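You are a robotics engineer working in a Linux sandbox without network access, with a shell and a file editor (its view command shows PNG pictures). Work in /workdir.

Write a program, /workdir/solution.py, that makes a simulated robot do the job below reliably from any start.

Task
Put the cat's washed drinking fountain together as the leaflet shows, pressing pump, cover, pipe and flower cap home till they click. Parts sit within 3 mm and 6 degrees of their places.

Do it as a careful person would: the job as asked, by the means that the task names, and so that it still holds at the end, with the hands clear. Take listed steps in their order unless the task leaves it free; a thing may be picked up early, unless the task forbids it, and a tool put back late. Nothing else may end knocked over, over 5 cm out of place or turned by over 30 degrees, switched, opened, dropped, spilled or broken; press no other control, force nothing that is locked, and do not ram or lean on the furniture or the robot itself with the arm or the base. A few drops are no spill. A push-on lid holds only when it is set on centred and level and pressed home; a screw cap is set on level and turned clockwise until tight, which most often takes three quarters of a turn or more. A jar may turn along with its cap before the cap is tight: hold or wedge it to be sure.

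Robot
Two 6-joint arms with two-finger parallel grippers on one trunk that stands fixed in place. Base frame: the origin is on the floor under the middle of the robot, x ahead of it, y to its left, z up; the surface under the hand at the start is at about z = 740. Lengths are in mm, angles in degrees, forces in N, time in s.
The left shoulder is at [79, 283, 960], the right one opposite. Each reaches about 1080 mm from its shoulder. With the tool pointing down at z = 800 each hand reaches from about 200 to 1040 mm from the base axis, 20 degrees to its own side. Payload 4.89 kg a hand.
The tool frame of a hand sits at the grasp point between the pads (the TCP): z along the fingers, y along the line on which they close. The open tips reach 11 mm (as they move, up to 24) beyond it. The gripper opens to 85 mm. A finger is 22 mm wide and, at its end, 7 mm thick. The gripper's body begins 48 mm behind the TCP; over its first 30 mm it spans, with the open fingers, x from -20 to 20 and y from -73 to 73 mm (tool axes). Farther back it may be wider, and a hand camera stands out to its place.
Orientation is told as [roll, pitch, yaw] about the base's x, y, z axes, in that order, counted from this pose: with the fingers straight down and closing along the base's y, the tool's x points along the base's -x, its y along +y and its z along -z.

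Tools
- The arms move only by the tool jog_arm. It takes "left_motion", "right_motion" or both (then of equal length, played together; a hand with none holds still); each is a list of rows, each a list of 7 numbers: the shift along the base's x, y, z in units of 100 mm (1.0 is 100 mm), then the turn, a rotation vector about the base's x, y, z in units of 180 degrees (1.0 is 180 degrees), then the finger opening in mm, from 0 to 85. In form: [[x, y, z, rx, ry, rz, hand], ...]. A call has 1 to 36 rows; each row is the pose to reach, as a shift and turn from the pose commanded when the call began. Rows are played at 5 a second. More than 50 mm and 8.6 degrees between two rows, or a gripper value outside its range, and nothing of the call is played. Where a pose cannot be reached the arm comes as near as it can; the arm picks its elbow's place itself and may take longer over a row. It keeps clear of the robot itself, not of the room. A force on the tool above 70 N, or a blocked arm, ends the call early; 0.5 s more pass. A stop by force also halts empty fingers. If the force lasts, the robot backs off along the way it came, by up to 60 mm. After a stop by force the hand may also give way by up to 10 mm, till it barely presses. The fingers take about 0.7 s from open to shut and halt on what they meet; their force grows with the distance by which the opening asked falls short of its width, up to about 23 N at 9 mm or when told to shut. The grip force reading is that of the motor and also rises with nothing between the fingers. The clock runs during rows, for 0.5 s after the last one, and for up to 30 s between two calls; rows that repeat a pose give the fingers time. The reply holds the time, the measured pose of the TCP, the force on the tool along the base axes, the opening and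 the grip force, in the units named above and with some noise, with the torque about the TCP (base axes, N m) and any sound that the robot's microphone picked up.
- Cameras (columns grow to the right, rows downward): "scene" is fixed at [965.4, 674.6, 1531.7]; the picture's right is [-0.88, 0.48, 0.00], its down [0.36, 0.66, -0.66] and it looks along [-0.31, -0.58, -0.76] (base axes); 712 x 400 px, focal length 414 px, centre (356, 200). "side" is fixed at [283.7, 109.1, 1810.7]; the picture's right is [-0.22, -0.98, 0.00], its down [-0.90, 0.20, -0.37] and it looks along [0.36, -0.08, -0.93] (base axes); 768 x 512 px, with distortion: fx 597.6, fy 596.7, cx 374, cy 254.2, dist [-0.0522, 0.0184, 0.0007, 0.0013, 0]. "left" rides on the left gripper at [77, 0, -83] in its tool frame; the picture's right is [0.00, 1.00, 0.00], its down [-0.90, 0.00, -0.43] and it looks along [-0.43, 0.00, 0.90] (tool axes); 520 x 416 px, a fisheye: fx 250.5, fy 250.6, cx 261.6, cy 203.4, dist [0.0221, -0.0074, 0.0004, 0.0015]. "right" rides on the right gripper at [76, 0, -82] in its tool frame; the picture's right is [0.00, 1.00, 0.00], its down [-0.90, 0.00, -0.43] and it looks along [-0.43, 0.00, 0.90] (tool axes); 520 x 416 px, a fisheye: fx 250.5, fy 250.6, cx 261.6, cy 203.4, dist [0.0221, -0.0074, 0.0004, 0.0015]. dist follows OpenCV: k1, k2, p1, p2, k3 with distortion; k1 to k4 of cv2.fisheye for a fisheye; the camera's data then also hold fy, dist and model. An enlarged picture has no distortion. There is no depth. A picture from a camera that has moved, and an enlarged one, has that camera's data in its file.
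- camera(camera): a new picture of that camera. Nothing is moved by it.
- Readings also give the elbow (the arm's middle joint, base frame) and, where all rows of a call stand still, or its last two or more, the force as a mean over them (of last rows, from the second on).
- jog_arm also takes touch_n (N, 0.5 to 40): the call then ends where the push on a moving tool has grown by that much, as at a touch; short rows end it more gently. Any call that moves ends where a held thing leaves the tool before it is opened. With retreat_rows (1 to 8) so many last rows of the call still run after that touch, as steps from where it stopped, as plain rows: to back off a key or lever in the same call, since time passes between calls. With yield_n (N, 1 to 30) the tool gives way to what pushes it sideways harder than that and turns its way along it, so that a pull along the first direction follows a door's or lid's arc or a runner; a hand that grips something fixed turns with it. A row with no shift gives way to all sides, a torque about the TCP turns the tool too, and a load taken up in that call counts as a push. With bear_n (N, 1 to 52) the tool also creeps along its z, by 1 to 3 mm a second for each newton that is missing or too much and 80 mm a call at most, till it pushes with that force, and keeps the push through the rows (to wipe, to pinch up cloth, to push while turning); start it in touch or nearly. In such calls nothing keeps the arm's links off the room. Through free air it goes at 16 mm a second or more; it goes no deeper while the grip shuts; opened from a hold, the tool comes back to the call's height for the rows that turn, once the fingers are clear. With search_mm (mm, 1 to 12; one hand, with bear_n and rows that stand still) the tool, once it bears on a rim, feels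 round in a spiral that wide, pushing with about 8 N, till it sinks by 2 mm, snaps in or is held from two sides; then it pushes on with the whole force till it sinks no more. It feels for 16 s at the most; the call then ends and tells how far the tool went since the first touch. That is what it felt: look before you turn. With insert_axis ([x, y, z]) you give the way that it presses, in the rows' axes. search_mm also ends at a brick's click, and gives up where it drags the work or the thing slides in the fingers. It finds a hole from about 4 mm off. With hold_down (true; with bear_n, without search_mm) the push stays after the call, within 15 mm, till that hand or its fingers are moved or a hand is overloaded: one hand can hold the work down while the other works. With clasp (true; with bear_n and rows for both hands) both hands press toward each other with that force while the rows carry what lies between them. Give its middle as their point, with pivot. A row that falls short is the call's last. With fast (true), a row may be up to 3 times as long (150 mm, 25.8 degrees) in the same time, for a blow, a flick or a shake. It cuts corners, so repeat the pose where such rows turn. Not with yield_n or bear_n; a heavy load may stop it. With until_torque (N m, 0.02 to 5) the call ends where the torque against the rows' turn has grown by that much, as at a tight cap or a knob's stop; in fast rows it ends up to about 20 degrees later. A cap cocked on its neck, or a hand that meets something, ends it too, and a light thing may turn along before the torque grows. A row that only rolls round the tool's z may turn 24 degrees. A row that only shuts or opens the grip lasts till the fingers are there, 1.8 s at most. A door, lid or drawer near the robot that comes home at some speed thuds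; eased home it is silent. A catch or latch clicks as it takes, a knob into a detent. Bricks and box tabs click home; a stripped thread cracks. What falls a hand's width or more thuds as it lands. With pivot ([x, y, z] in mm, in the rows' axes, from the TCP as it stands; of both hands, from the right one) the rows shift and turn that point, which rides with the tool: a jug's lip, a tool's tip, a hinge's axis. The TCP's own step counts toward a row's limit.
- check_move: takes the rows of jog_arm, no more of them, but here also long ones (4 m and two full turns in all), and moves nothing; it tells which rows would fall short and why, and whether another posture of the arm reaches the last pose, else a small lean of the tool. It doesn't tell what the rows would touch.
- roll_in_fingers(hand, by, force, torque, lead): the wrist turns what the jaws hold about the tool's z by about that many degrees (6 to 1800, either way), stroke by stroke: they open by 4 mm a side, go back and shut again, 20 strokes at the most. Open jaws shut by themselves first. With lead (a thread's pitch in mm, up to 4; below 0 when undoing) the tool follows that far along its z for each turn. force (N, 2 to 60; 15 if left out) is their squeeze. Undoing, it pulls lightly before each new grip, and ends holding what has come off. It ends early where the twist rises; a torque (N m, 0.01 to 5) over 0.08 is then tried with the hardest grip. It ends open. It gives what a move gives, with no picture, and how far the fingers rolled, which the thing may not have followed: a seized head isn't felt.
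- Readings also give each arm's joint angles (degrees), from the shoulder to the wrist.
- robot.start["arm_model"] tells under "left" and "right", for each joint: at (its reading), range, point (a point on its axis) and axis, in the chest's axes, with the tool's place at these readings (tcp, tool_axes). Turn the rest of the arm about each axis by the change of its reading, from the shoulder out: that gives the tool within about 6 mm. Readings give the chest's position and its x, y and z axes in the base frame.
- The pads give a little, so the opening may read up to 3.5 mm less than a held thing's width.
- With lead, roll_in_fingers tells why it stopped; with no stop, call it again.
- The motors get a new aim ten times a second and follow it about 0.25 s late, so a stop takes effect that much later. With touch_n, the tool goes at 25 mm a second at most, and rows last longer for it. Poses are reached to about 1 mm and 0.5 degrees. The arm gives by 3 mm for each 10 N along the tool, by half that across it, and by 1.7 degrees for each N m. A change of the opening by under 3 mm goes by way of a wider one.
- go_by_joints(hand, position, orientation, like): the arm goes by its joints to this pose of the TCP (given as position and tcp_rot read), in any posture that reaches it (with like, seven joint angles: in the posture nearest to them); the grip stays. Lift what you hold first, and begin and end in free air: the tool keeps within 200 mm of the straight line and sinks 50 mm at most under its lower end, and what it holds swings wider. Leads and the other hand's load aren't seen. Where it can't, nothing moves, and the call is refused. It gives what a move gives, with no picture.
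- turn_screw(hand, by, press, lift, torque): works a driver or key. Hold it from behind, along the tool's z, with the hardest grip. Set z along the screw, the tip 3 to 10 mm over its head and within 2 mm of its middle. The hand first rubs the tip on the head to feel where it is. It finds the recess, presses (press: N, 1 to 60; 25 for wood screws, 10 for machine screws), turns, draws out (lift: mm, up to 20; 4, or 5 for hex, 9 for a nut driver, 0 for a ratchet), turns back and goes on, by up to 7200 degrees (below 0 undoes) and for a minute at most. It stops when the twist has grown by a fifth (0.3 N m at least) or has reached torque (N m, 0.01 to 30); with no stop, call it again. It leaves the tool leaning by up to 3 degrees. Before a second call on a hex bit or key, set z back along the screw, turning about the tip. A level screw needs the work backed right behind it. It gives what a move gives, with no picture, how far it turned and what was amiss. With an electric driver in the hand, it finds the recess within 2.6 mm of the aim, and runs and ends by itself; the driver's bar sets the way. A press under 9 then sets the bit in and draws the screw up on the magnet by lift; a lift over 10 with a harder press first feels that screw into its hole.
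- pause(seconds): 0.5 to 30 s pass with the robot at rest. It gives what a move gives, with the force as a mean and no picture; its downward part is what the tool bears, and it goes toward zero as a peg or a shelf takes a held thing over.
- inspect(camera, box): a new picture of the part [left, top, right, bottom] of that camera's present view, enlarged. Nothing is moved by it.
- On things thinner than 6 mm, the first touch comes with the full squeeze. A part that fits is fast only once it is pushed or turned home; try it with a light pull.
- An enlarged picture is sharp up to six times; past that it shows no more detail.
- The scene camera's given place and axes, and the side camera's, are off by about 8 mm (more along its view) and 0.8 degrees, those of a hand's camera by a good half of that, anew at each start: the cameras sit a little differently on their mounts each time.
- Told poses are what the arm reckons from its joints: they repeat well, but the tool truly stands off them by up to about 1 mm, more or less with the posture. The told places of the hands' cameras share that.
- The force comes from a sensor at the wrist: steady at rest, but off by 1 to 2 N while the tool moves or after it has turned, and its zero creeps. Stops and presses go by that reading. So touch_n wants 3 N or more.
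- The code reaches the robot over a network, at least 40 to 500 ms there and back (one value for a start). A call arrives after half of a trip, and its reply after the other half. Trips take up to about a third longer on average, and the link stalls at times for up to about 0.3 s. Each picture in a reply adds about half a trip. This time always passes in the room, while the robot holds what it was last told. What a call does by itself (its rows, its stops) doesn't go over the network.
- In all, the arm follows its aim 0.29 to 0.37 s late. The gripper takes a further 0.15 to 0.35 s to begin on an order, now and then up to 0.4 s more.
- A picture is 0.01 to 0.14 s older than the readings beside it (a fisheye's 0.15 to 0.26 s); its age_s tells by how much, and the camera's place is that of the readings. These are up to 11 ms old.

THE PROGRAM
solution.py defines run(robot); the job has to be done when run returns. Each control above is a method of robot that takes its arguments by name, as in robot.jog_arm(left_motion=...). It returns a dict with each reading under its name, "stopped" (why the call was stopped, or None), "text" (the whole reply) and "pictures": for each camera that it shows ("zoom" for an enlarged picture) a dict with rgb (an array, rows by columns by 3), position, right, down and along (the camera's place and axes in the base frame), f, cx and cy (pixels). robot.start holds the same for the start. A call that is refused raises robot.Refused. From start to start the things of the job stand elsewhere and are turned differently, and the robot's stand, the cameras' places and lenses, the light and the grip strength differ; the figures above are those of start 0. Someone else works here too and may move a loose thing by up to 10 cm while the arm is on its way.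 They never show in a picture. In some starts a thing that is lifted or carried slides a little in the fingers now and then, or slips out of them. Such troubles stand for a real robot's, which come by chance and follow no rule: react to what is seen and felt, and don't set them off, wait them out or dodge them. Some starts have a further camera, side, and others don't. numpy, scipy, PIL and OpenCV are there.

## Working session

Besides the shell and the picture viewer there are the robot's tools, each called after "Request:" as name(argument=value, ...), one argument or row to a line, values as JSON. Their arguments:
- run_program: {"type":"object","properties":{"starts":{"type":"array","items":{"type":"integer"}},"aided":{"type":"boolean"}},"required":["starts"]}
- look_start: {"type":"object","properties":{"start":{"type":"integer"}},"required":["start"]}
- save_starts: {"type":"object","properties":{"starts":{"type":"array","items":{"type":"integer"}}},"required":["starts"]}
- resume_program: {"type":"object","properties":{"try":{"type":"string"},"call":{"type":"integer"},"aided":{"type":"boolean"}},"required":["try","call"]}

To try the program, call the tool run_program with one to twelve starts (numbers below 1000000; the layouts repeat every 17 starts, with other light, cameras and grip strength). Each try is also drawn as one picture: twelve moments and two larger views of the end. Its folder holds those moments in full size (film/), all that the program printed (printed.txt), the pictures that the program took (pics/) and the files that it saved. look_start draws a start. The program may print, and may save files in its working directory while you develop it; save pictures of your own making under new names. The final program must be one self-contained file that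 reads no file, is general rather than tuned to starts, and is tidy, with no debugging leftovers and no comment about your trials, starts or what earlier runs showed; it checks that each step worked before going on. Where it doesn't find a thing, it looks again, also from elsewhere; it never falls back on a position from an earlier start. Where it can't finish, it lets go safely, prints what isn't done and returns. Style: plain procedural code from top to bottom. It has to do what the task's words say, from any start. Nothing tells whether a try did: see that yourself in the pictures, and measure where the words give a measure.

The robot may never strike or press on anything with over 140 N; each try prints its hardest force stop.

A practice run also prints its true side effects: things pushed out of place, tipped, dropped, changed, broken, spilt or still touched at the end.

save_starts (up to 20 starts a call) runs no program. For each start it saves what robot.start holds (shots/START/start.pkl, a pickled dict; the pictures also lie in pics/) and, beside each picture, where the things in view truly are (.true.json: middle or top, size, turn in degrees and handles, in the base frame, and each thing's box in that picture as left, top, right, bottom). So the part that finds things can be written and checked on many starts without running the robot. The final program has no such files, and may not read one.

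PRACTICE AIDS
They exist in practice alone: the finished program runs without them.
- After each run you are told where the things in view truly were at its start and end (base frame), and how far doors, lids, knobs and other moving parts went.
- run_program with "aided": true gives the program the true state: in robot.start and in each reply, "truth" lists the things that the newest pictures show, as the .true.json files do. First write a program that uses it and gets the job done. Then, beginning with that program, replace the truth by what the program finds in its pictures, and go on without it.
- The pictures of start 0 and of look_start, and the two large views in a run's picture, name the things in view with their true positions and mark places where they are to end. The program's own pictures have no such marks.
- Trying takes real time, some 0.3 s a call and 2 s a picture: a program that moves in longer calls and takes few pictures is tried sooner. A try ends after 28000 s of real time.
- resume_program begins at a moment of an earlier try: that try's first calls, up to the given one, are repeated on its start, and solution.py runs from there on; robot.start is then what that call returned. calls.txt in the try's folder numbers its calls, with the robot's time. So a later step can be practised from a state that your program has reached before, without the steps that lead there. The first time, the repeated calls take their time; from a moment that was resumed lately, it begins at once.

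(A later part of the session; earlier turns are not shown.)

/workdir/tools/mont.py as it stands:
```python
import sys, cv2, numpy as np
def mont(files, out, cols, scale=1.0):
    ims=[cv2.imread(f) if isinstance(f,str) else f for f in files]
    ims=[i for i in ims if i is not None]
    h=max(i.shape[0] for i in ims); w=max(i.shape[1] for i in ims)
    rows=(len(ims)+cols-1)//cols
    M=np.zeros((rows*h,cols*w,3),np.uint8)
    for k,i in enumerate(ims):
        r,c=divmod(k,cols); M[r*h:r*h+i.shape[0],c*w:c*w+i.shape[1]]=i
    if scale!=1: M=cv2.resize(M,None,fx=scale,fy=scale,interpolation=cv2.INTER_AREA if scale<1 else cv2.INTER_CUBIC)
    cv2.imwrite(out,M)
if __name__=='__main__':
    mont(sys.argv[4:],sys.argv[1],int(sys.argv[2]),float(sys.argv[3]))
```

View /workdir/runs/052_start118/film.png

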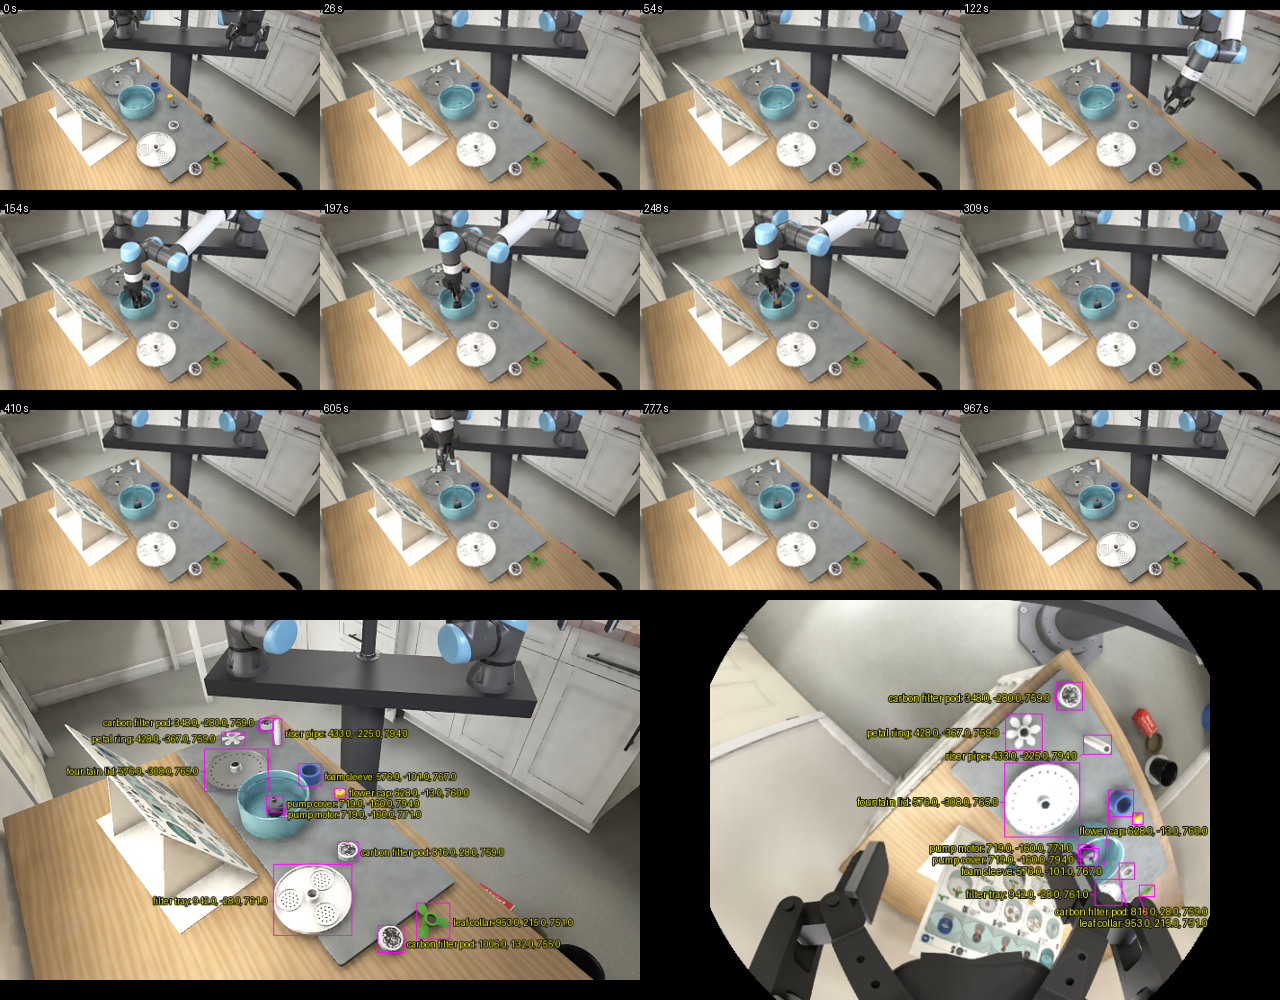

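```bash
cd /workdir; cat src/3_vision.py; ls runs/052_start118/pics | grep png | tr '\n' ' '; cat runs/052_start118/pics/029_zoom.json; cat tools/core.py; cat tools/t29.py
```

```text
# ---------------------------------------------------------------- pictures

CLOSING_IN = (2.0, 1.5, 1.1, 0.8, 0.5, 0.35, 0.35)


def told_camera(picture):
    axes = np.column_stack([picture["right"], picture["down"], picture["along"]])
    return frame(picture["position"], Rotation.from_matrix(axes).as_matrix())


def new_view(picture, camera, tool=None, opening=None):
    """A picture with its camera's pose and, for a hand camera, the hand that stands in its way."""
    return {"picture": picture, "camera": camera, "tool": tool, "opening": opening, "fields": {},
            "image": cv2.GaussianBlur(picture["rgb"].astype(np.float32), (0, 0), 0.7)}


def lens_pixels(picture, local):
    x, y, z = np.moveaxis(local, -1, 0)
    r = np.maximum(np.hypot(x, y), 1e-9)
    fisheye = picture.get("model") == "fisheye"
    t = np.arctan2(r, z) if fisheye else r / np.maximum(z, 0.2 * r)
    terms = picture.get("dist", ())[:4 if fisheye else 2]
    scale = t * (1 + sum(k * np.minimum(t, 1.3) ** (2 * i + 2) for i, k in enumerate(terms))) / r
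    return np.stack([picture["cx"] + picture["f"] * x * scale,
                     picture["cy"] + picture.get("fy", picture["f"]) * y * scale], -1)


def pixels(view, points):
    return lens_pixels(view["picture"], carry(inverse(view["camera"]), points))


def pixel_size(view, point):
    return np.linalg.norm(point - view["camera"][:3, 3]) / view["picture"]["f"]


def in_sight(view, points):
    """Which points lie in the picture and clear of the hand."""
    picture, uv = view["picture"], pixels(view, points)
    seen = ((uv > 3) & (uv < np.array(picture["rgb"].shape[1::-1]) - 3)).all(-1)
    if picture.get("model") == "fisheye":
        seen &= np.linalg.norm(uv - [picture["cx"], picture["cy"]], axis=-1) < 1.05 * picture["f"]
    if view["tool"] is not None:
        back = inverse(view["tool"])
        seen &= ~hidden_by_hand(view["opening"], carry(back, points), carry(back, view["camera"][:3, 3]))
    return seen


def sample(image, uv):
    at = (uv - 0.5).astype(np.float32)
    return cv2.remap(image, at[..., 0], at[..., 1], cv2.INTER_LINEAR, borderMode=cv2.BORDER_REPLICATE)


def from_above(view, points):
    """The picture laid out on a grid of points, and where it shows them."""
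    return sample(view["image"], pixels(view, points)), in_sight(view, points)


def edge_field(image, floor=1.5):
    """Sharp edges as complex numbers: strength up to one, at twice the angle of their normal."""
    gx, gy = cv2.Sobel(image, cv2.CV_32F, 1, 0) / 8, cv2.Sobel(image, cv2.CV_32F, 0, 1) / 8
    field = (gx * gx - gy * gy).mean(-1) + 2j * (gx * gy).mean(-1)
    slope = np.sqrt(abs(field))
    ridge = np.maximum(slope - cv2.GaussianBlur(slope, (0, 0), 2.0) - 0.2, 0)
    return field / (abs(field) + 1e-6) * ridge / (ridge + floor)


def blurred(field, sigma):
    return cv2.GaussianBlur(field.real, (0, 0), sigma) + 1j * cv2.GaussianBlur(field.imag, (0, 0), sigma)


def shown_edges(view, kind, pose, others=(), every=1):
    """A part's visible edge points (its own frame), their pixels and their normals in the picture."""
    eye = view["camera"][:3, 3]
    edges = outline(kind, carry(inverse(pose), eye), every)
    points = carry(pose, edges[:, :3])
    seen = in_sight(view, points)
    for other, other_pose in others:
        back = inverse(other_pose)
        seen &= ~hidden_by(SHAPES[other]["profile"], carry(back, points), carry(back, eye))
    share, edges, uv = seen.sum() / max(len(seen), 1), edges[seen], pixels(view, points[seen])
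    cells = np.floor(uv * pixel_size(view, pose[:3, 3]) / (0.9 * every ** 0.5)) @ [1, 10000]
    apart = np.unique(cells, return_index=True)[1]
    edges, uv = edges[apart], uv[apart]
    along = unit(pixels(view, carry(pose, edges[:, :3] + 0.05 * edges[:, 3:])) - uv)
    return edges[:, :3], uv, along[:, ::-1] * [-1, 1], share


def nearest_edges(view, uv, normals, reach):
    """For each pixel: how far along its normal a like-running edge lies, and how clear that is."""
    steps = np.arange(-int(reach) - 2.0, int(reach) + 3.0)
    line = uv[:, None] + steps[:, None] * normals[:, None]
    aside = 1.5 * normals[:, None, ::-1] * [-1, 1]
    before, centre, after = (sample(view["image"], line + k * aside) for k in (-1, 0, 1))
    mean = (before + centre + after) / 3
    slope = np.linalg.norm(mean[:, 2:] - mean[:, :-2], axis=2) / 3.46
    crosswise = np.linalg.norm(after - before, axis=2)[:, 2:-2] / 5.2
    peak = slope[:, 1:-1]
    clear = (peak >= slope[:, :-2]) & (peak > slope[:, 2:]) & (peak > 1.3) & (crosswise < 0.4 * peak + 0.4)
    strength = np.where(clear, peak / (peak + 2.5), 0)
    best = (strength ** 2 * np.exp(-1.4 * (steps[2:-2] / reach) ** 2)).argmax(1)
    rows = np.arange(len(uv))
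    a, b, c = (slope[rows, best + k] for k in range(3))
    offset = steps[best + 2] + np.clip(0.5 * (a - c) / np.minimum(a - 2 * b + c, -1e-6), -1, 1)
    return offset, strength[rows, best]


def solve(misses, values, weights, scale, spreads):
    """Robust least squares for values that are expected within their spreads of zero."""
    now = misses(values)
    slopes = np.column_stack([(misses(values + 1e-3 * e) - now) / 1e-3 for e in np.eye(len(values))])
    prior, step = 1 / np.square(spreads), np.zeros(len(values))
    for _ in range(4):
        trust = weights / (1 + ((now + slopes @ step) / scale) ** 2) / scale ** 2
        step = -np.linalg.solve(slopes.T @ (slopes * trust[:, None]) + np.diag(prior),
                                slopes.T @ (trust * now) + prior * values)
    return values + step


def matches(view, kind, pose, reach, others=()):
    """Pairs a part's edge points with the picture's edges within reach (pixels)."""
    points, uv, normals, _ = shown_edges(view, kind, pose, others)
    if len(points) < 12:
        return np.zeros((0, 3)), np.zeros((0, 2)), np.zeros((0, 2)), np.zeros(0)
    offset, strength = nearest_edges(view, uv, normals, reach)
    return points, uv + offset[:, None] * normals, normals, strength


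def refine(views, kind, pose, spreads, reaches, others=(), values=np.zeros(6)):
    """Pulls a pose onto the edges in some views. Spreads: shift along and turn about x, y and z."""
    middle = middle_of(kind, pose)

    def moved(v):
        return shifted(turned_about(pose, middle, v[3:]), v[:3])

    def misses(v):
        return np.concatenate([((pixels(view, carry(moved(v), points)) - found) * normals).sum(1)
                               for view, (points, found, normals, _) in zip(views, pairs)])

    for reach in reaches:
        reach = max(reach / pixel_size(views[0], middle), 1.6)
        pairs = [matches(view, kind, moved(values), reach, others) for view in views]
        strength = np.concatenate([pair[3] for pair in pairs])
        if strength.sum() < 5:
            break
        values = solve(misses, values, strength * min(1, 60 / strength.sum()), reach / 3, spreads)
    return moved(values)


def balanced(normals):
    """Normals as an edge field has them, weighted so that edges which all run one way count for half at most."""
    phase = (normals[:, 0] - 1j * normals[:, 1]) ** 2
    phase -= 0.9 * phase.mean()
    return (phase / abs(phase).sum()).astype(np.complex64)


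def support(view, kind, pose, others=()):
    """The share of a part's edges that the picture bears out, from 0 to 1."""
    points, uv, normals, share = shown_edges(view, kind, pose, others)
    if len(points) < 12:
        return 0.0
    near = max(0.2 / pixel_size(view, pose[:3, 3]), 0.7)
    offset, strength = nearest_edges(view, uv, normals, 1.5 * near)
    return abs(balanced(normals)) @ (np.sqrt(strength) * np.exp(-0.5 * (offset / near) ** 2)) * min(1, share / 0.3)


def edges_at(view, grain, point):
    """The view's edge field with pixels of about that size, and by how much it is shrunk."""
    shrink = max(1, round(grain / pixel_size(view, point)))
    if shrink not in view["fields"]:
        small = cv2.resize(view["image"], None, fx=1 / shrink, fy=1 / shrink, interpolation=cv2.INTER_AREA)
        view["fields"][shrink] = blurred(edge_field(small), 1.0).astype(np.complex64)
    return view["fields"][shrink], shrink


def search(view, kind, guesses, within, others=()):
    """Slides each guessed pose along x and y over the picture's edges; gives scores and poses, best first."""
    centre = middle_of(kind, guesses[0])
    field, shrink = edges_at(view, np.clip(span_of(kind) / 40, 0.5, 1.5), centre)
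    pad = int(within / pixel_size(view, centre) / shrink) + 1
    windows = np.lib.stride_tricks.sliding_window_view(np.pad(field, pad + 1), (2 * pad + 1,) * 2)
    flat = np.eye(3)[:2]
    per_mm = pixels(view, centre + flat) - pixels(view, centre)
    found = []
    for guess in guesses:
        _, uv, normals, share = shown_edges(view, kind, guess, others, every=3)
        if len(uv) < 8:
            found.append((0.0, guess))
            continue
        column, row = (uv / shrink).astype(int).T + 1
        score = np.tensordot(balanced(normals), windows[row, column], 1).real * min(1, share / 0.5)
        best = np.array(np.unravel_index(score.argmax(), score.shape))[::-1]
        found.append((score.max(), shifted(guess, np.linalg.solve(per_mm.T, (best - pad) * shrink) @ flat)))
    return sorted(found, key=lambda fit: -fit[0])


def snap(view, kind, pose, spreads, others=()):
    pose = refine([view], kind, pose, spreads, CLOSING_IN, others)
    return support(view, kind, pose, others), pose


def polish(view, kind, fit, spreads, others=()):
    """Hops out of a fit that has caught on a neighbour of the right edge."""
    for _ in range(3):
        start = fit
        sight = middle_of(kind, fit[1]) - view["camera"][:3, 3]
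        hops = [sight / SHAPES[kind]["radius"], view["camera"][:3, 0], view["camera"][:3, 1]]
        for hop in hops + [-h for h in hops]:
            pose = refine([view], kind, start[1], spreads, (0.7, 0.7, 0.5, 0.35), others, np.r_[1.2 * hop, 0, 0, 0])
            fit = max(fit, (support(view, kind, pose, others), pose), key=lambda f: f[0])
        if fit[0] < start[0] + 0.02:
            break
    return fit


def best_fit(view, kind, guesses, within, spreads, others=()):
    """Searches round the guesses and refines; gives the support and the pose."""
    rough = [pose for _, pose in search(view, kind, guesses, within, others)[:4]]
    fits = [snap(view, kind, pose, spreads, others) for pose in guesses[:1] + rough]
    return polish(view, kind, max(fits, key=lambda fit: fit[0]), spreads, others)


def fit_mount(views, bowl):
    """From views of the bowl: how a hand camera stands off its told pose, and the bowl's pose."""
    told = [view["camera"] for view in views]
    spreads = np.r_[[5] * 3, [0.5] * 3, [20] * 3, [0.25] * (3 * len(views))]

    def bowl_in(v, i):
        true = told[i] @ frame(v[:3], turn(v[3:6]))
        return told[i] @ inverse(true) @ shifted(bowl, v[6:9] + v[9 + 3 * i:12 + 3 * i])

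    def misses(v):
        return np.concatenate([((pixels(views[i], carry(bowl_in(v, i), points)) - found) * normals).sum(1)
                               for i, (points, found, normals, _) in enumerate(pairs)])

    values = np.zeros(len(spreads))
    pairs = [matches(view, "bowl", view["bowl"], 2) for view in views]
    for scale in (30, 8, 2, 1, 0.6, 0.6, 0.5, 0.5):
        values = solve(misses, values, 0.2 * np.concatenate([pair[3] for pair in pairs]), scale, spreads)
        if scale <= 2:
            pairs = [matches(view, "bowl", bowl_in(values, i), 3 * scale) for i, view in enumerate(views)]
    quality = min(support(view, "bowl", bowl_in(values, i)) for i, view in enumerate(views))
    return frame(values[:3], turn(values[3:6])), shifted(bowl, values[6:9]), quality


def tealness(rgb):
    r, g, b = np.moveaxis(rgb, -1, 0)
    return np.clip((np.minimum(g, b + 10) - r) / (g + 20) * 5 - 0.2, 0, 1) * (b < 1.35 * g + 10)


def bowl_places(views):
    """Where a teal disc of the bowl's size shows in the views, the likeliest first."""
    points = grid(np.arange(150, 1200, 6.0), np.arange(-900, 900, 6.0), TABLE_Z + 55)
    radius = np.linalg.norm(grid(*[np.arange(-126, 127, 6.0)] * 2, 0), axis=-1)
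    disc, rim = radius < 80, (radius > 100) & (radius < 125)
    score = np.zeros(points.shape[:2], np.float32)
    for view in views:
        image, seen = from_above(view, points)
        teal = (tealness(image) * seen).astype(np.float32)
        score += np.maximum(cv2.filter2D(teal, -1, disc / disc.sum() - rim / rim.sum()), 0)
    peaks = (score == ndimage.maximum_filter(score, 21)) & (score > 0.1)
    return [np.r_[p[:2], TABLE_Z + BOARD_SIZE[2]] for p in points[peaks][np.argsort(-score[peaks])][:3]]


def fit_board(views, bowl):
    """The grey board under the bowl on the wooden table: x to its right end, y to its back."""
    cell = 4.0
    steps = np.arange(-680, 681, cell)
    points = grid(bowl[0, 3] + steps, bowl[1, 3] + steps, bowl[2, 3])
    wood, count = np.zeros(points.shape[:2]), np.zeros(points.shape[:2])
    for view in views:
        image, seen = from_above(view, points)
        warmth = (image[..., 0] - image[..., 2]) / (image.sum(-1) + 30)
        near = seen & (np.linalg.norm(points - bowl[:3, 3], axis=-1) < 150) & (tealness(image) < 0.1)
        if near.sum() > 100:
            wood += seen * np.clip((warmth - np.percentile(warmth[near], 35)) / 0.04 - 1, -1, 1)
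            count += seen
    wood = (wood / np.maximum(count, 1)).astype(np.float32)
    offsets = grid(*[np.arange(-448, 449, cell)] * 2, 0)

    def placed(yaw):
        outside = (abs(offsets @ turn([0, 0, yaw]))[..., :2] - BOARD_SIZE[:2] / 2).max(-1)
        strips = (np.sign(outside) * (abs(outside) < 16)).astype(np.float32)
        score = cv2.matchTemplate(wood, strips, cv2.TM_CCORR) / abs(strips).sum()
        row, column = np.array(np.unravel_index(score.argmax(), score.shape)) + len(offsets) // 2
        return score.max(), yaw, points[row, column]

    rough = max(map(placed, np.arange(0, 180, 3.0)), key=lambda p: p[0])
    score, yaw, centre = max(map(placed, rough[1] + np.arange(-2, 2.1, 0.25)), key=lambda p: p[0])
    if toward(yaw + 90) @ centre < 0:
        yaw += 180
    return score, frame(centre, turn([0, 0, wrap(yaw)]))


def refine_board(views, board):
    """Pulls the board's outline onto the edges in sharper views."""
    x, y, _ = BOARD_SIZE / 2
    rim = trace([(x, y, 0), (-x, y, 0), (-x, -y, 0), (x, -y, 0), (x, y, 0)], 6.0)
    outward = np.cross(rim[:, 3:], UP)

    def moved(v):
        return board @ frame([v[0], v[1], 0], turn([0, 0, v[2]]))

    values = np.zeros(3)
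    for reach in (9, 5, 3):
        pairs = []
        for view in views:
            flank = ((carry(inverse(board), view["camera"][:3, 3]) - rim[:, :3]) * outward).sum(1) > 0
            points = rim[:, :3] - np.outer(flank, UP) * BOARD_SIZE[2]
            seen = in_sight(view, carry(moved(values), points))
            if seen.sum() > 8:
                uv, ahead = (pixels(view, carry(moved(values), points + k * rim[:, 3:])[seen]) for k in (0, 1))
                normals = unit(ahead - uv)[:, ::-1] * [-1, 1]
                offset, strength = nearest_edges(view, uv, normals, reach / pixel_size(view, view["aim"]))
                pairs.append((view, points[seen], uv + offset[:, None] * normals, normals, strength))
        values = solve(lambda v: np.concatenate([((pixels(view, carry(moved(v), points)) - found) * normals).sum(1)
                                                 for view, points, found, normals, _ in pairs]),
                       values, np.concatenate([pair[4] for pair in pairs]), reach / 2, (8, 8, 1))
    return moved(values)
000_left.png 000_right.png 000_scene.png 000_side.png 004_zoom.png 006_zoom.png 009_zoom.png 012_zoom.png 016_zoom.png 019_zoom.png 021_zoom.png 024_zoom.png 026_right.png 029_zoom.png 030_zoom.png 031_zoom.png 032_zoom.png 034_zoom.png 035_zoom.png 037_zoom.png 038_zoom.png 042_zoom.png 043_zoom.png 044_zoom.png 045_zoom.png 048_zoom.png 051_zoom.png 053_zoom.png 056_zoom.png 064_zoom.png 066_zoom.png 073_zoom.png 092_zoom.png 094_zoom.png 096_zoom.png 103_zoom.png 106_zoom.png 107_zoom.png 111_zoom.png 133_zoom.png 135_zoom.png 137_zoom.png 144_zoom.png 147_zoom.png 148_zoom.png 156_zoom.png 172_zoom.png 178_zoom.png 179_zoom.png 180_zoom.png 181_zoom.png 184_zoom.png 185_zoom.png 186_zoom.png 187_zoom.png 190_zoom.png 191_zoom.png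 192_zoom.png 193_zoom.png 196_zoom.png 198_zoom.png 201_zoom.png 203_zoom.png 209_zoom.png 210_zoom.png 211_zoom.png 212_zoom.png 214_zoom.png 215_zoom.png 216_zoom.png 217_zoom.png 221_zoom.png 222_zoom.png 223_zoom.png 224_zoom.png 228_zoom.png 230_zoom.png 235_zoom.png 236_zoom.png 237_zoom.png 238_zoom.png 241_zoom.png 242_zoom.png 243_zoom.png 244_zoom.png 247_zoom.png 248_zoom.png 249_zoom.png 250_zoom.png 253_zoom.png 255_zoom.png 258_zoom.png 260_zoom.png 266_zoom.png 267_zoom.png 268_zoom.png 269_zoom.png 271_zoom.png 272_zoom.png 273_zoom.png 274_zoom.png 277_zoom.png 278_zoom.png 279_zoom.png 280_zoom.png 284_zoom.png 286_zoom.png 291_zoom.png 292_zoom.png 293_zoom.png 294_zoom.png 296_zoom.png 297_zoom.png 298_zoom.png 299_zoom.png 303_zoom.png 304_zoom.png 305_zoom.png 306_zoom.png 309_zoom.png 312_zoom.png 317_zoom.png 318_zoom.png 319_zoom.png 320_zoom.png 322_zoom.png 323_zoom.png 324_zoom.png 325_zoom.png 328_zoom.png 329_zoom.png 330_zoom.png 331_zoom.png 334_zoom.png 336_zoom.png 339_zoom.png 341_zoom.png 346_zoom.png 347_zoom.png 348_zoom.png 349_zoom.png 351_zoom.png 352_zoom.png 353_zoom.png 354_zoom.png 358_zoom.png 359_zoom.png 360_zoom.png 361_zoom.png 364_zoom.png 367_zoom.png 372_zoom.png 373_zoom.png 374_zoom.png 375_zoom.png 377_zoom.png 378_zoom.png 379_zoom.png 380_zoom.png 383_zoom.png 384_zoom.png 385_zoom.png 386_zoom.png 390_zoom.png 392_zoom.png 397_zoom.png 398_zoom.png 399_zoom.png 400_zoom.png 402_zoom.png 403_zoom.png 404_zoom.png 405_zoom.png 408_zoom.png 409_zoom.png 410_zoom.png 411_zoom.png 414_zoom.png 416_zoom.png 419_zoom.png 421_zoom.png 426_zoom.png 427_zoom.png 428_zoom.png 429_zoom.png 431_zoom.png 432_zoom.png 433_zoom.png 434_zoom.png 437_zoom.png 438_zoom.png 439_zoom.png 440_zoom.png 444_zoom.png 446_zoom.png 451_zoom.png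 452_zoom.png 453_zoom.png 454_zoom.png 456_zoom.png 457_zoom.png 458_zoom.png 459_zoom.png 462_zoom.png 463_zoom.png 464_zoom.png 465_zoom.png 469_zoom.png 471_zoom.png {"position": [556.5, -143.1, 1139.0], "right": [-0.2668, 0.9638, -0.0009], "down": [0.8704, 0.2414, 0.4291], "along": [0.4137, 0.1137, -0.9032], "f": 624.8, "cx": 38.4, "cy": 321.7, "age_s": 0.209}import glob,sys,pickle,json,time,os
sys.path.insert(0,'/workdir/tools'); from mont import mont
for _f in sorted(glob.glob('/workdir/src/[1-9]_*.py')): exec(compile(open(_f).read(),_f,'exec'))
np.set_printoptions(precision=2,suppress=True,linewidth=170)
def overlay(view,items,sc=1,im=None,text=''):
    im=view['picture']['rgb'][:,:,::-1].copy()
    if sc!=1: im=cv2.resize(im,None,fx=sc,fy=sc,interpolation=cv2.INTER_CUBIC)
    for kind,pose in items:
        for u in shown_edges(view,kind,pose,every=2)[1]: cv2.circle(im,(int((u[0]*sc-.5)*16),int((u[1]*sc-.5)*16)),12,(0,0,255),-1,cv2.LINE_AA,4)
    cv2.putText(im,text,(4,18),0,0.55,(0,0,0),3); cv2.putText(im,text,(4,18),0,0.55,(0,255,255),1)
    return im
NAMES={'pump motor':'motor','pump impeller':'impeller','pump cover':'cover','foam sleeve':'sleeve','riser pipe':'pipe','filter tray':'tray','carbon filter pod':'pod','fountain lid':'lid','leaf collar':'collar','petal ring':'ring','flower cap':'cap','fountain bowl':'bowl','fountain parts board':'board','cat fountain leaflet':'leaflet'}
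def truth_of(s):
    T={}
    for g in glob.glob(f'/workdir/shots/{s%17}/pics/*.true.json'):
        for t in json.load(open(g))['things']: T[(t['name'],tuple(t['centre']))]=dict(t,kind=NAMES.get(t['name'],t['name']))
    return list(T.values())
VERB=[False]
def note(*a):
    if VERB[0] or a[0] not in ('cand',): print(*a)
def snapshot(*a): pass
def load_shot(f):
    v,items,text=pickle.load(open(f,'rb')); p=dict(v['picture']); p['rgb']=cv2.imdecode(p['rgb'],1)
    return dict(new_view(p,v['camera'],v['tool'],v['opening']),aim=v['aim']),items,text
from t24 import *
import re
# all saved close hunts of some runs, through the present fallen_near
for folder in sys.argv[1].split(','):
    log=open(f'/workdir/runs/{folder}/log.txt').read()
    cks=sorted(int(f.split('_')[-2]) for f in glob.glob(f'/workdir/runs/{folder}/ck_*_survey.pkl'))
    for call in [int(c) for c in re.findall(r'\[(\d+) \d+s\] hunt',log)][:int(sys.argv[2])]:
        H=hunts(folder,call); V=[h[0] for h in H]; kind=H[0][2].split()[2]
        job=pickle.load(open(f'/workdir/runs/{folder}/ck_{max(c for c in cks if c<call)}_survey.pkl','rb'))
        t0=time.time(); print(folder,call,end=' '); p=fallen_near(job,kind,V,V[0]['aim'],0)
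        if p is not None: print('   ACCEPT',middle_of(kind,p),round(tilt_of(p)),f'{time.time()-t0:.0f}s',flush=True)
```

```bash
cd /workdir; P=runs/052_start118/pics; python tools/mont.py v/a.png 4 0.5 $P/029_zoom.png $P/030_zoom.png $P/031_zoom.png $P/032_zoom.png $P/034_zoom.png $P/035_zoom.png $P/037_zoom.png $P/038_zoom.png $P/042_zoom.png $P/043_zoom.png $P/044_zoom.png $P/045_zoom.png; python -c "
from PIL import Image; print(Image.open('v/a.png').size)"
```

```text
(1040, 780)
```

View /workdir/v/a.png

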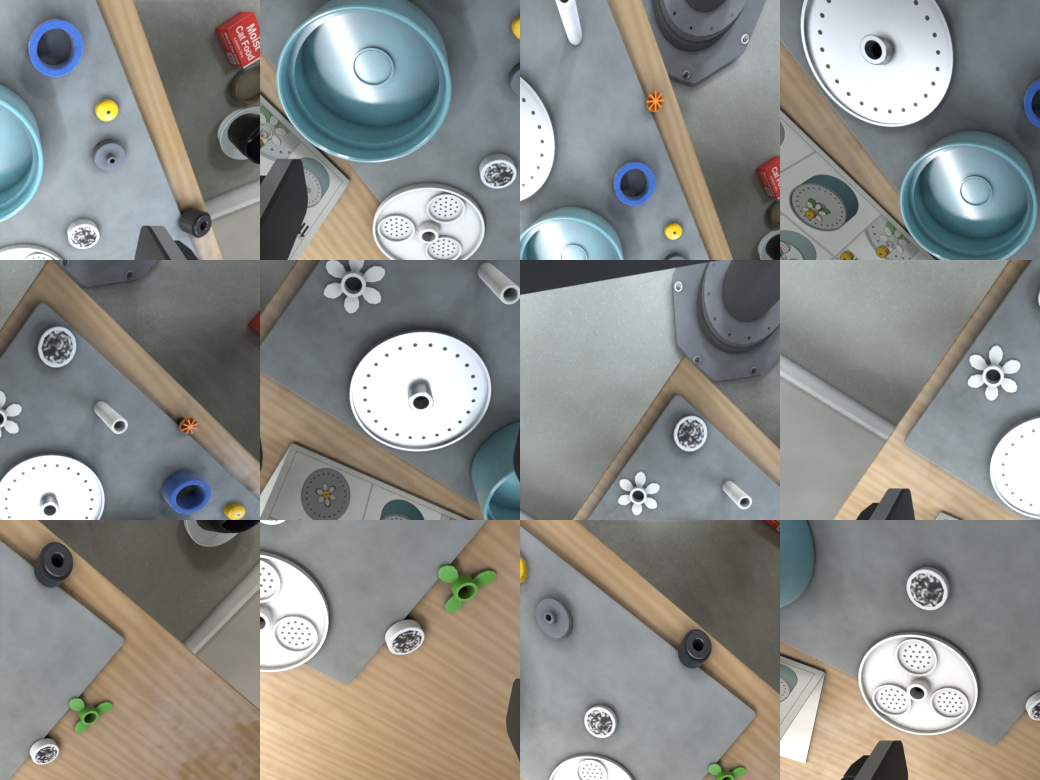

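```bash
cd /workdir; cat src/5_motion.py; cat tools/t27.py; cat tools/t24.py; cat src/hooks.py
```

```text
# ---------------------------------------------------------------- the arms

CELL = 1.0  # The arm moves on a grid this fine.
RUN_UP = 5


def new_arm(start, hand):
    """An arm's dimensions from its model, and the place of its camera."""
    model = start["arm_model"][hand]
    point, across = np.array(model["point"]), np.array(model["axis"][1])
    base = np.array(start["chest position"]) + point[0] @ np.array(start["chest axes"])
    return {"base": base,
            "offset": (point[5] - point[0]) @ across,
            "upper": np.linalg.norm(np.cross(point[3] - point[1], across)),
            "fore": np.linalg.norm(np.cross(point[4] - point[3], across)),
            "wrist": abs((point[6] - point[5]) @ model["axis"][5]),
            "hand": (model["tcp"] - point[5]) @ model["tool_axes"][2],
            "rest": frame([base[0] + 370, 1.15 * base[1], TABLE_Z + 390], tool_axes(0)),
            "lens": start["pictures"][hand],
            "mount": inverse(read_tool(start, hand)) @ told_camera(start["pictures"][hand]),
            "correction": np.eye(4), "aim": read_tool(start, hand), "opening": 85.0}


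def read_tool(reply, hand):
    axes = Rotation.from_euler("xyz", reply[hand + "_tcp_rot"], degrees=True).as_matrix()
    return frame(reply[hand + "_position"], axes @ DOWN_AXES)


def tool_of(job, hand):
    return read_tool(job["reply"], hand)


def posture(arm, tool):
    """The arm's heading, its wrist's roll, its stretch (1 is straight) and its wrist's three corners."""
    centre = tool[:3, 3] - arm["hand"] * tool[:3, 2]
    out = centre - arm["base"]
    azimuth = heading(out) - np.degrees(np.arcsin(np.clip(arm["offset"] / np.hypot(out[0], out[1]), -1, 1)))
    across = toward(azimuth + 90)
    link = unit(np.cross(tool[:3, 2], across))
    roll = np.degrees(np.arctan2(link @ tool[:3, 1], -link @ tool[:3, 0]))
    bend = centre - arm["wrist"] * link
    first = bend - arm["offset"] * across
    stretch = np.linalg.norm(first - arm["base"]) / (arm["upper"] + arm["fore"])
    return azimuth, roll, stretch, np.array([centre, bend, first])


def reaches(arm, tool):
    azimuth, roll, stretch, _ = posture(arm, tool)
    return abs(roll) < 160 and 0.24 < stretch < 0.985 and abs(tool[:3, 2] @ toward(azimuth + 90)) < 0.9


def path_between(arm, start, end, pace):
    """Poses on a straight line, gentle at both ends, turning the way that the wrist's range allows."""
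    yaws, leans = [], []
    for pose in (start, end):
        (yaw, lean), (azimuth, roll, _, _) = yaw_and_lean(pose), posture(arm, pose)
        yaws.append(azimuth - roll + wrap(yaw - azimuth + roll))
        leans.append(lean)
    degrees = abs(yaws[1] - yaws[0]) + np.linalg.norm(leans[1] - leans[0])
    rows = int(max(np.linalg.norm(end[:3, 3] - start[:3, 3]) / pace, degrees / 8.4)) + 1
    shares = np.r_[np.arange(rows) + 0.5, rows] / rows if rows > 1 else [1]
    return [frame(start[:3, 3] + (end[:3, 3] - start[:3, 3]) * s,
                  tool_axes(yaws[0] + (yaws[1] - yaws[0]) * s, leans[0] + (leans[1] - leans[0]) * s)) for s in shares]


def apart(a, b):
    """How far apart two poses are; a degree counts as 2 mm."""
    return max(np.linalg.norm(a[:3, 3] - b[:3, 3]), 2 * np.linalg.norm(turn_vector(a[:3, :3] @ b[:3, :3].T)))


def listen(job):
    """Keeps track of the joints that are fast. Where one pops, it is the weakest."""
    for sound in re.findall("snap|pop", job["reply"].get("heard") or ""):
        if sound == "snap":
            job["clicked"].add(job["pushed"])
        else:
            print("Setback: a joint popped open")
            job["clicked"].discard(next((kind for kind in WEAKEST_FIRST if kind in job["clicked"]), None))


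def jog(job, hand, poses, **limits):
    """Plays poses as the rows of one call, and keeps track of the pose that is commanded."""
    arm = job["arms"][hand]
    start = arm["aim"]
    rows = np.round([[*(pose[:3, 3] - start[:3, 3]) / 100, *turn_vector(pose[:3, :3] @ start[:3, :3].T) / 180,
                      arm["opening"]] for pose in poses], 3)
    job["reply"] = job["robot"].jog_arm(**{hand + "_motion": rows.tolist()}, **limits)
    listen(job)
    end, here = frame(start[:3, 3] + 100 * rows[-1, :3], turn(180 * rows[-1, 3:6]) @ start[:3, :3]), tool_of(job, hand)
    trust = 1.0 if job["reply"]["stopped"] or apart(here, end) > 10 else 0.15 * (apart(start, end) > 25)
    arm["aim"] = frame(end[:3, 3] + trust * (here[:3, 3] - end[:3, 3]),
                       turn(trust * turn_vector(here[:3, :3] @ end[:3, :3].T)) @ end[:3, :3])
    return job["reply"]


def move(job, hand, *stops, pace=47):
    """Takes the hand through free air from stop to stop."""
    arm, ahead, shortfalls = job["arms"][hand], list(stops), 0
    while ahead:
        here = arm["aim"]
        legs = [path_between(arm, a, b, pace) for a, b in zip([here] + ahead, ahead)]
        poses = [pose for leg in legs for pose in leg] + [ahead[-1]]
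        count = min(len(poses), 36)
        turns = [np.linalg.norm(turn_vector(pose[:3, :3] @ here[:3, :3].T)) for pose in poses[:count]]
        count = next((i for i, degrees in enumerate(turns) if degrees > 170), count)
        if jog(job, hand, poses[:count])["stopped"]:
            raise RuntimeError(f"the {hand} arm was stopped: {job['reply']['stopped']}")
        done = int((np.cumsum([len(leg) for leg in legs]) <= count).sum())
        if apart(tool_of(job, hand), poses[count - 1]) > 5:
            done, shortfalls = min(done, len(ahead) - 1), shortfalls + 1
        if shortfalls > 1:
            raise RuntimeError(f"the {hand} arm fell short of its pose")
        ahead = ahead[done:]


def set_fingers(job, hand, opening, rows=3):
    job["arms"][hand]["opening"] = float(np.clip(opening, 0, 85))
    return jog(job, hand, [job["arms"][hand]["aim"]] * rows)[hand + "_gripper_width"]


def hand_view(job, hand, picture):
    arm, told = job["arms"][hand], told_camera(picture)
    return new_view(picture, told @ arm["correction"], told @ inverse(arm["mount"]),
                    job["reply"][hand + "_gripper_width"])


def look_wide(job, hand):
    return hand_view(job, hand, job["robot"].camera(camera=hand)["pictures"][hand])


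def look_at(job, hand, point, radius):
    """An enlarged picture of a ball round a point, from where the hand is."""
    arm = job["arms"][hand]
    local = carry(inverse(tool_of(job, hand) @ arm["mount"] @ arm["correction"]), point)
    size = np.array(arm["lens"]["rgb"].shape[1::-1])
    centre = np.clip(lens_pixels(arm["lens"], local), 45, size - 45)
    half = max(arm["lens"]["f"] * np.arcsin(min(radius / np.linalg.norm(local), 0.75)), 38)
    box = np.r_[np.maximum(centre - half, 0), np.minimum(centre + half, size)]
    reply = job["robot"].inspect(camera=hand, box=[int(v) for v in box])
    return dict(hand_view(job, hand, reply["pictures"]["zoom"]), aim=point)


def vantage(arm, point, distance, yaw=0.0, pitch=0.0, roll=0.0):
    """A tool pose whose camera looks at a point, leaning as far as the arm's reach demands."""
    azimuth = posture(arm, frame(point, DOWN_AXES))[0]
    aim = carry(arm["mount"], [0, -0.15 * distance, distance])
    for extra in sorted(range(-50, 30, 5), key=abs):
        axes = turn((pitch + extra) * toward(azimuth + 90)) @ tool_axes(azimuth + yaw, roll * toward(azimuth))
        pose = frame(np.maximum(point - axes @ aim, [-np.inf, -np.inf, TRAVEL_Z - 22]), axes)
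        if reaches(arm, pose) and posture(arm, pose)[2] < 0.97:
            return pose
    raise RuntimeError("a place to look from is out of reach")


def raised(tool):
    return shifted(tool, max(TRAVEL_Z - tool[2, 3], 0) * UP)


def park(job, hand):
    here, rest = tool_of(job, hand), job["arms"][hand]["rest"]
    if np.linalg.norm(here[:3, 3] - rest[:3, 3]) > 20:
        move(job, hand, raised(here), rest)


def carrying_pose(job, tool):
    """The tool just so high over its place that the hand and its load clear everything round them."""
    hand, kind = job["hand"], job["load"]
    hull = box_points(np.vstack([hand_boxes(GRIPS[kind][0]), CAMERA_BOXES]), 3)
    points = carry(tool, np.vstack([hull, carry(job["held"], SHAPES[kind]["skin"])]))
    rise = job["board"][2, 3] + 42 - points[:, 2].min()
    for name, pose in all_but(job):
        skin, middle = carry(pose, SHAPES[name]["skin"]), middle_of(name, pose)
        reach = np.linalg.norm((skin - middle)[:, :2], axis=1).max()
        near = np.linalg.norm((points - middle)[:, :2], axis=1) < reach + 30
        rise = max(rise, skin[:, 2].max() + 14 - points[near, 2].min(initial=np.inf))
    while tool[2, 3] + rise < TRAVEL_Z \
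            and crowding(job, hand, shifted(tool, rise * UP), (85,), NO_POINTS, NO_POINTS) > 3:
        rise += 10
    return shifted(tool, rise * UP)


def low_road(job, start, end):
    """Poses between two places along which a load stays low, so that it can't fall far."""
    poses = [start] + path_between(job["arms"][job["hand"]], start, end, 30)
    heights = np.array([carrying_pose(job, pose)[2, 3] for pose in poses])
    heights[[0, -1]] = np.maximum(heights[[0, -1]], [start[2, 3], end[2, 3]])
    ramps = [heights - 30 * np.maximum(abs(np.arange(len(poses)) - i) - 1, 0) for i in range(len(poses))]
    return [shifted(pose, (ramp.max() - pose[2, 3]) * UP) for pose, ramp in zip(poses, ramps)]


def travel(job, hand, goal):
    """Parks the other hand, and goes up and over everything to the goal."""
    park(job, HANDS[hand == "left"])
    job["hand"], here = hand, tool_of(job, hand)
    if job["load"]:
        move(job, hand, *low_road(job, here, goal), goal)
    else:
        move(job, hand, *[raised(pose) for pose in (here, goal) if pose[2, 3] < TRAVEL_Z - 5], goal)


def settle(job, hand, goal, point):
    """Brings a point of the tool frame closely over its goal. Only a long hop shifts the arm's grid."""
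    move(job, hand, goal)
    for hop in range(6):
        miss = (carry(goal, point) - carry(tool_of(job, hand), point)) * [1, 1, 0]
        note('settle', miss, job['arms'][hand]['aim'][:2, 3] - tool_of(job, hand)[:2, 3], turn_vector(goal[:3, :3] @ tool_of(job, hand)[:3, :3].T))  #DBG
        if np.linalg.norm(miss) < 0.25 + 0.07 * hop:
            break
        aim = frame(np.r_[(tool_of(job, hand)[:3, 3] + miss)[:2], goal[2, 3]], goal[:3, :3])
        aside = shifted(aim, 16 * toward(heading(job["board"][:3, 0]) - 30 - 24 * hop))
        jog(job, hand, [aside, aside, aim, aim, aim])


def slide(job, hand, rise, pace=4.0):
    """Goes straight up or down, slowly enough to stay in one column of the arm's grid."""
    arm = job["arms"][hand]
    rows = int(min(abs(rise) / pace + 1, 34))
    start = frame(np.r_[tool_of(job, hand)[:2, 3], arm["aim"][2, 3]], arm["aim"][:3, :3])
    if jog(job, hand, [shifted(start, rise * min(row / rows, 1) * UP) for row in range(1, rows + 2)])["stopped"]:
        raise RuntimeError(f"the {hand} arm was stopped: {job['reply']['stopped']}")


def feel_along(job, hand, way, distance, pace, force):
    """Goes that far along a way at a steady pace (mm a row); tells whether it met something."""
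    start, rows = job["arms"][hand]["aim"], int(np.clip(distance / pace + 1, 1, 34))
    shares = np.r_[np.arange(rows) + 0.5, rows, rows] / rows
    return bool(jog(job, hand, [shifted(start, way * distance * s) for s in shares], touch_n=force)["stopped"])


def step_to(job, hand, aim):
    """Makes one short step and gives the force at rest."""
    reply = jog(job, hand, [aim] * 3)
    return np.array(reply.get(hand + "_mean force", reply[hand + "_force"]))


def ease_down(job, hand, steps, force, side_force):
    """Goes down cell by cell, feeling at rest, till a sound or too much force; gives the steps and the push.

    The first three steps go through free air. They give the force's zero, and bring the commanded pose to
    the middle of its cell: near a border, a step down may throw the hand sideways by a whole cell.
    """
    arm, places, zeros = job["arms"][hand], [], []
    trace_ = []  #DBG
    for done in range(1, steps + 1):
        if done <= 3:
            places.append(tool_of(job, hand)[:2, 3])
        aim = frame(np.r_[np.mean(places, 0), arm["aim"][2, 3] - CELL], arm["aim"][:3, :3])
        felt = step_to(job, hand, aim)
        zeros += [felt] * (done <= 3)
        push = felt - np.mean(zeros[-2:], 0)
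        trace_.append('%d:%.1f/%.1f/%.1f@%.1f,%.1f,%.1f' % (done, *push @ turn([0, 0, posture(arm, aim)[0]]), *(job['reply'][hand + '_position'] - aim[:3, 3]) @ turn([0, 0, posture(arm, aim)[0]])))  #DBG
        if job["reply"].get("heard") or job["reply"]["stopped"] or push[2] > force \
                or np.linalg.norm(push[:2]) > side_force:
            break
    note('ease', job['pushed'], *trace_, job['reply'].get('heard') or '')  #DBG
    return done, push


def run_down(job, hand, distance):
    """Lowers a part that is threaded on its mate in short steps, as far as it runs freely."""
    arm, places = job["arms"][hand], [tool_of(job, hand)[:2, 3]]
    forces = [step_to(job, hand, arm["aim"])]
    trace_ = []  #DBG
    for _ in range(int(distance / (3 * CELL) + 0.3)):
        places.append(tool_of(job, hand)[:2, 3])
        aim = frame(np.r_[np.mean(places[-4:], 0), arm["aim"][2, 3] - 3 * CELL], arm["aim"][:3, :3])
        forces.append(step_to(job, hand, aim))
        push = forces[-1] - np.median(forces[:3], 0)
        trace_.append('%.1f/%.1f/%.1f@%.1f,%.1f' % (*push @ turn([0, 0, posture(arm, aim)[0]]), *(job['reply'][hand + '_position'][:2] - places[0]) @ turn([0, 0, posture(arm, aim)[0]])[:2, :2]))  #DBG
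        if job["reply"].get("heard") or job["reply"]["stopped"] or push[2] > 4 or np.linalg.norm(push[:2]) > 1.6:
            break
    note('run', job['pushed'], *trace_, job['reply'].get('heard') or '')  #DBG


def ease_up(job, hand, steps):
    for _ in range(steps):
        jog(job, hand, [shifted(job["arms"][hand]["aim"], CELL * UP)])
from t23 import *
np.set_printoptions(legacy='1.25')
CASES=[('042_start0',(71,106,141),'motor',(700,-48,773)),('042_start1',(59,98,134),'motor',(950,338,753)),('042_start12',(141,177,214),'cover',(728,-175,772)),('042_start15',(147,183,220),'motor',(658,-55,773)),
 ('042_start13',(656,692,728),'ring',(710,-215,845)),('042_start13',(99,126),'impeller',(682,-134,771)),('042_start11',(442,),'pod',(761,13,818)),('042_start5',(655,679),'cap',(659,-179,834)),('041_start8',(408,427,446),'pod',(397,-190,770))]
OUT=[]
def note(*a):
    if a[0]=='cand': OUT.append(a)
import core; core.note=note
for i in map(int,sys.argv[1].split(',')):
    folder,calls,kind,c=CASES[i]
    for call in calls:
        V,job=survey_of('/workdir/runs/'+folder,call); t0=time.time(); S=busy_spots(job['board'],V)
        parts=job['built']+job['loose']
        P=fallen_poses(job,S,kind,2)
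        print(folder,call,kind,len(S),f'{time.time()-t0:.0f}s',' | '.join(f"{s:.2f} t{t} "+('*%.0f'%np.linalg.norm(np.array([x,y,z])-c) if np.hypot(x-c[0],y-c[1])<30 else f'{x:.0f},{y:.0f}') for s,x,y,z,t in OUT[-1][3]),flush=True)
from core import *
np.set_printoptions(legacy='1.25')
def hunts(folder,call):
    out=[]
    for f in sorted(glob.glob(f'/workdir/runs/{folder}/s[0-9]*_hunt.jpg')):
        f=f[:f.rindex('_hunt')]+'.pkl'
        if pickle.load(open(f,'rb'))[2].split()[0]==str(call): out.append(load_shot(f))
    return out
if __name__=='__main__':
  ims=[]
  for folder,call in [('042_start15',45),('042_start5',660),('042_start13',107),('042_start13',737),('042_start11',447),('042_start1',146)]:
    H=hunts(folder,call); kind,pose=H[0][1][0]; V=[h[0] for h in H]
    print(folder,call,kind,[round(support(v,kind,pose),2) for v in V])
    S=[best_fit(v,kind,[pose],6,PROPPED) for v in V]
    for v,(s,p) in zip(V,S): print('   single',round(s,2),middle_of(kind,p),round(tilt_of(p),1))
    # ray distance
    a=[v['camera'][:3,3] for v in V]; d=[unit(middle_of(kind,p)-x) for x,(s,p) in zip(a,S)]
    n=unit(np.cross(*d)); print('   ray gap',round((a[1]-a[0])@n,2),'angle',round(angle_between(*d)))
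    ims+=[overlay(v,[(kind,pose)]) for v in V]
  mont(ims,'/workdir/v/a.png',4,0.62)


# ---------------------------------------------------------------- practice hooks (not in the final program)
import pickle, time, traceback, os, base64
np.set_printoptions(precision=2, suppress=True, linewidth=200, legacy='1.25')
_LOG = open('log.txt', 'w'); _STATE = {'t': 0, 'calls': 0, 'shots': [], 'truth': None}
_RESUME = None
_DROPS = 0
_STOP = 99


def note(*a):
    print(f"[{_STATE['calls']} {_STATE['t']:.0f}s]", *[np.round(x, 2) if isinstance(x, float) else x for x in a], file=_LOG, flush=True)


def snapshot(view, items, text):
    im = view['picture']['rgb'][:, :, ::-1].copy()
    for kind, pose in items:
        for u in shown_edges(view, kind, pose, every=3)[1]:
            cv2.circle(im, (int((u[0] - .5) * 16), int((u[1] - .5) * 16)), 14, (0, 0, 255), -1, cv2.LINE_AA, 4)
    text = f"{_STATE['calls']} {text}"
    cv2.putText(im, text, (4, 26), 0, 0.9, (0, 0, 0), 5); cv2.putText(im, text, (4, 26), 0, 0.9, (0, 255, 255), 2)
    n = len(_STATE['shots']); _STATE['shots'].append(text)
    cv2.imwrite(f"s{n:03d}_{text.split()[1]}.jpg", im, [1, 88])
    p = dict(view['picture']); p['rgb'] = cv2.imencode('.png', p['rgb'])[1]
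    pickle.dump(({**{k: view.get(k) for k in ('camera', 'tool', 'opening', 'aim')}, 'picture': p}, items, text), open(f"s{n:03d}.pkl", 'wb'))


def checkpoint(job, name):
    keep = {k: v for k, v in job.items() if k not in ('robot', 'reply')}
    keep['arms'] = {h: {k: v for k, v in a.items() if k in ('correction', 'opening')} for h, a in job['arms'].items()}
    pickle.dump(keep, open(f"ck_{_STATE['calls']}_{name}.pkl", 'wb'))
    note('checkpoint', name)
    if _STATE['truth']:
        B = [t for t in _STATE['truth'] if 'bowl' in t['name']]
        for t in _STATE['truth']:
            if name in t['name'] or (name == 'setback' and (t['tilt'] or (job['load'] or ORDER[min(len(job['built']) - 1, 12)]) in t['name'])) or (name == 'survey' and 'bowl' in t['name']): note('  truth', t['name'], t['centre'], t['foot_top_z'], 'tilt', t['tilt'], 'yaw', t['yaw'], 'bowl', B and B[0]['centre'])


def _drop_now(kw):
    """Stress test: lets a part fall from the fingers at a random moment of its way."""
    import sys
    job = _STATE.get('job')
    if not _DROPS or not job or not job['load'] or job['hand'] + '_motion' not in kw: return None
    rng = _STATE.setdefault('rng', np.random.default_rng(int(job['robot'].start['pictures']['scene']['rgb'].sum())))
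    key = len(job['built'])
    plan = _STATE.setdefault('plans', {})
    if key not in plan: plan[key] = rng.choice(['lift', 'carry', 'line'], p=[.2, .68, .12]) if rng.random() < _DROPS else None
    names, f = [], sys._getframe()
    while f: names.append(f.f_code.co_name); f = f.f_back
    rows = kw[job['hand'] + '_motion']
    phase = 'carry' if 'travel' in names and 'put_in' in names else 'lift' if 'take' in names and rows[-1][2] > 0.205 else 'line' if 'slide' in names and rows[-1][2] < -0.05 else ''
    if plan[key] != phase: return None
    plan[key] = None
    k = int(rng.integers(0, len(rows)))
    rows = (rows + [rows[-1]] * 3)[:k + 3][:36]
    return [r[:6] + [min(GRIPS[job['load']][0] + 12, 85) if i >= k - 1 else r[6]] for i, r in enumerate(rows)], phase


def restore(job):
    _STATE['job'] = job
    if _RESUME is None: return False
    keep = pickle.loads(base64.b64decode(_RESUME))
    for h, a in keep.pop('arms').items(): job['arms'][h].update(a)
    job.update(keep)
    return True


class _Spy:
    def __init__(self, robot):
        self._r = robot; self.start = robot.start; self.Refused = robot.Refused
        if _RESUME: self.start = dict(robot.start, pictures={h: robot.camera(camera=h)['pictures'][h] for h in HANDS})
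    def __getattr__(self, name):
        def call(**kw):
            _STATE['calls'] += 1
            drop = _drop_now(kw) if name == 'jog_arm' else None
            if drop:
                job = _STATE['job']; h = job['hand']; _STATE['calls'] += 1; job['setbacks'] -= 1
                r = self._r.jog_arm(**{h + '_motion': drop[0]})
                note('DROP', job['load'], drop[1], (read_tool(r, h) @ job['held'])[:3, 3].round(), r.get('heard'))
                r2 = self._r.jog_arm(**{h + '_motion': [[0] * 7] * 5})
                r = dict(r2, stopped='the held thing left the tool', heard=' '.join(filter(None, [r.get('heard'), r2.get('heard')])))
            else:
                r = getattr(self._r, name)(**kw)
            _STATE['t'] = r.get('time', _STATE['t'])
            if r.get('truth'): _STATE['truth'] = r['truth']
            extra = {k: v for k, v in kw.items() if not k.endswith('_motion')}
            odd = {k: v for k, v in r.items() if not k.startswith(('left', 'right', 'chest', 'stopped in')) and k not in ('time', 'text', 'pictures', 'truth', 'arm_model') and v}
            if odd.get('stopped'): odd['stopped'] = odd['stopped'][:70]
            if name != 'jog_arm' and odd: note('   ' + name, odd)
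            if name == 'jog_arm' and odd:
                h = 'left' if 'left_motion' in kw else 'right'
                note('   jog', extra, 'F', r[h + '_force'], 'w', r[h + '_gripper_width'], 'z', r[h + '_position'][2], odd)
            return r
        return call


_still_to_do = still_to_do
def still_to_do(job):
    return _still_to_do(job) if len(job['built']) - 1 < _STOP or unfastened(job) else []


_run = run
def run(robot):
    t0 = time.process_time()
    try:
        _run(_Spy(robot))
    except Exception:
        note(traceback.format_exc()); print(traceback.format_exc()[-120:])
    print('sim', _STATE['t'], 'cpu', round(time.process_time() - t0), 'calls', _STATE['calls'])
```

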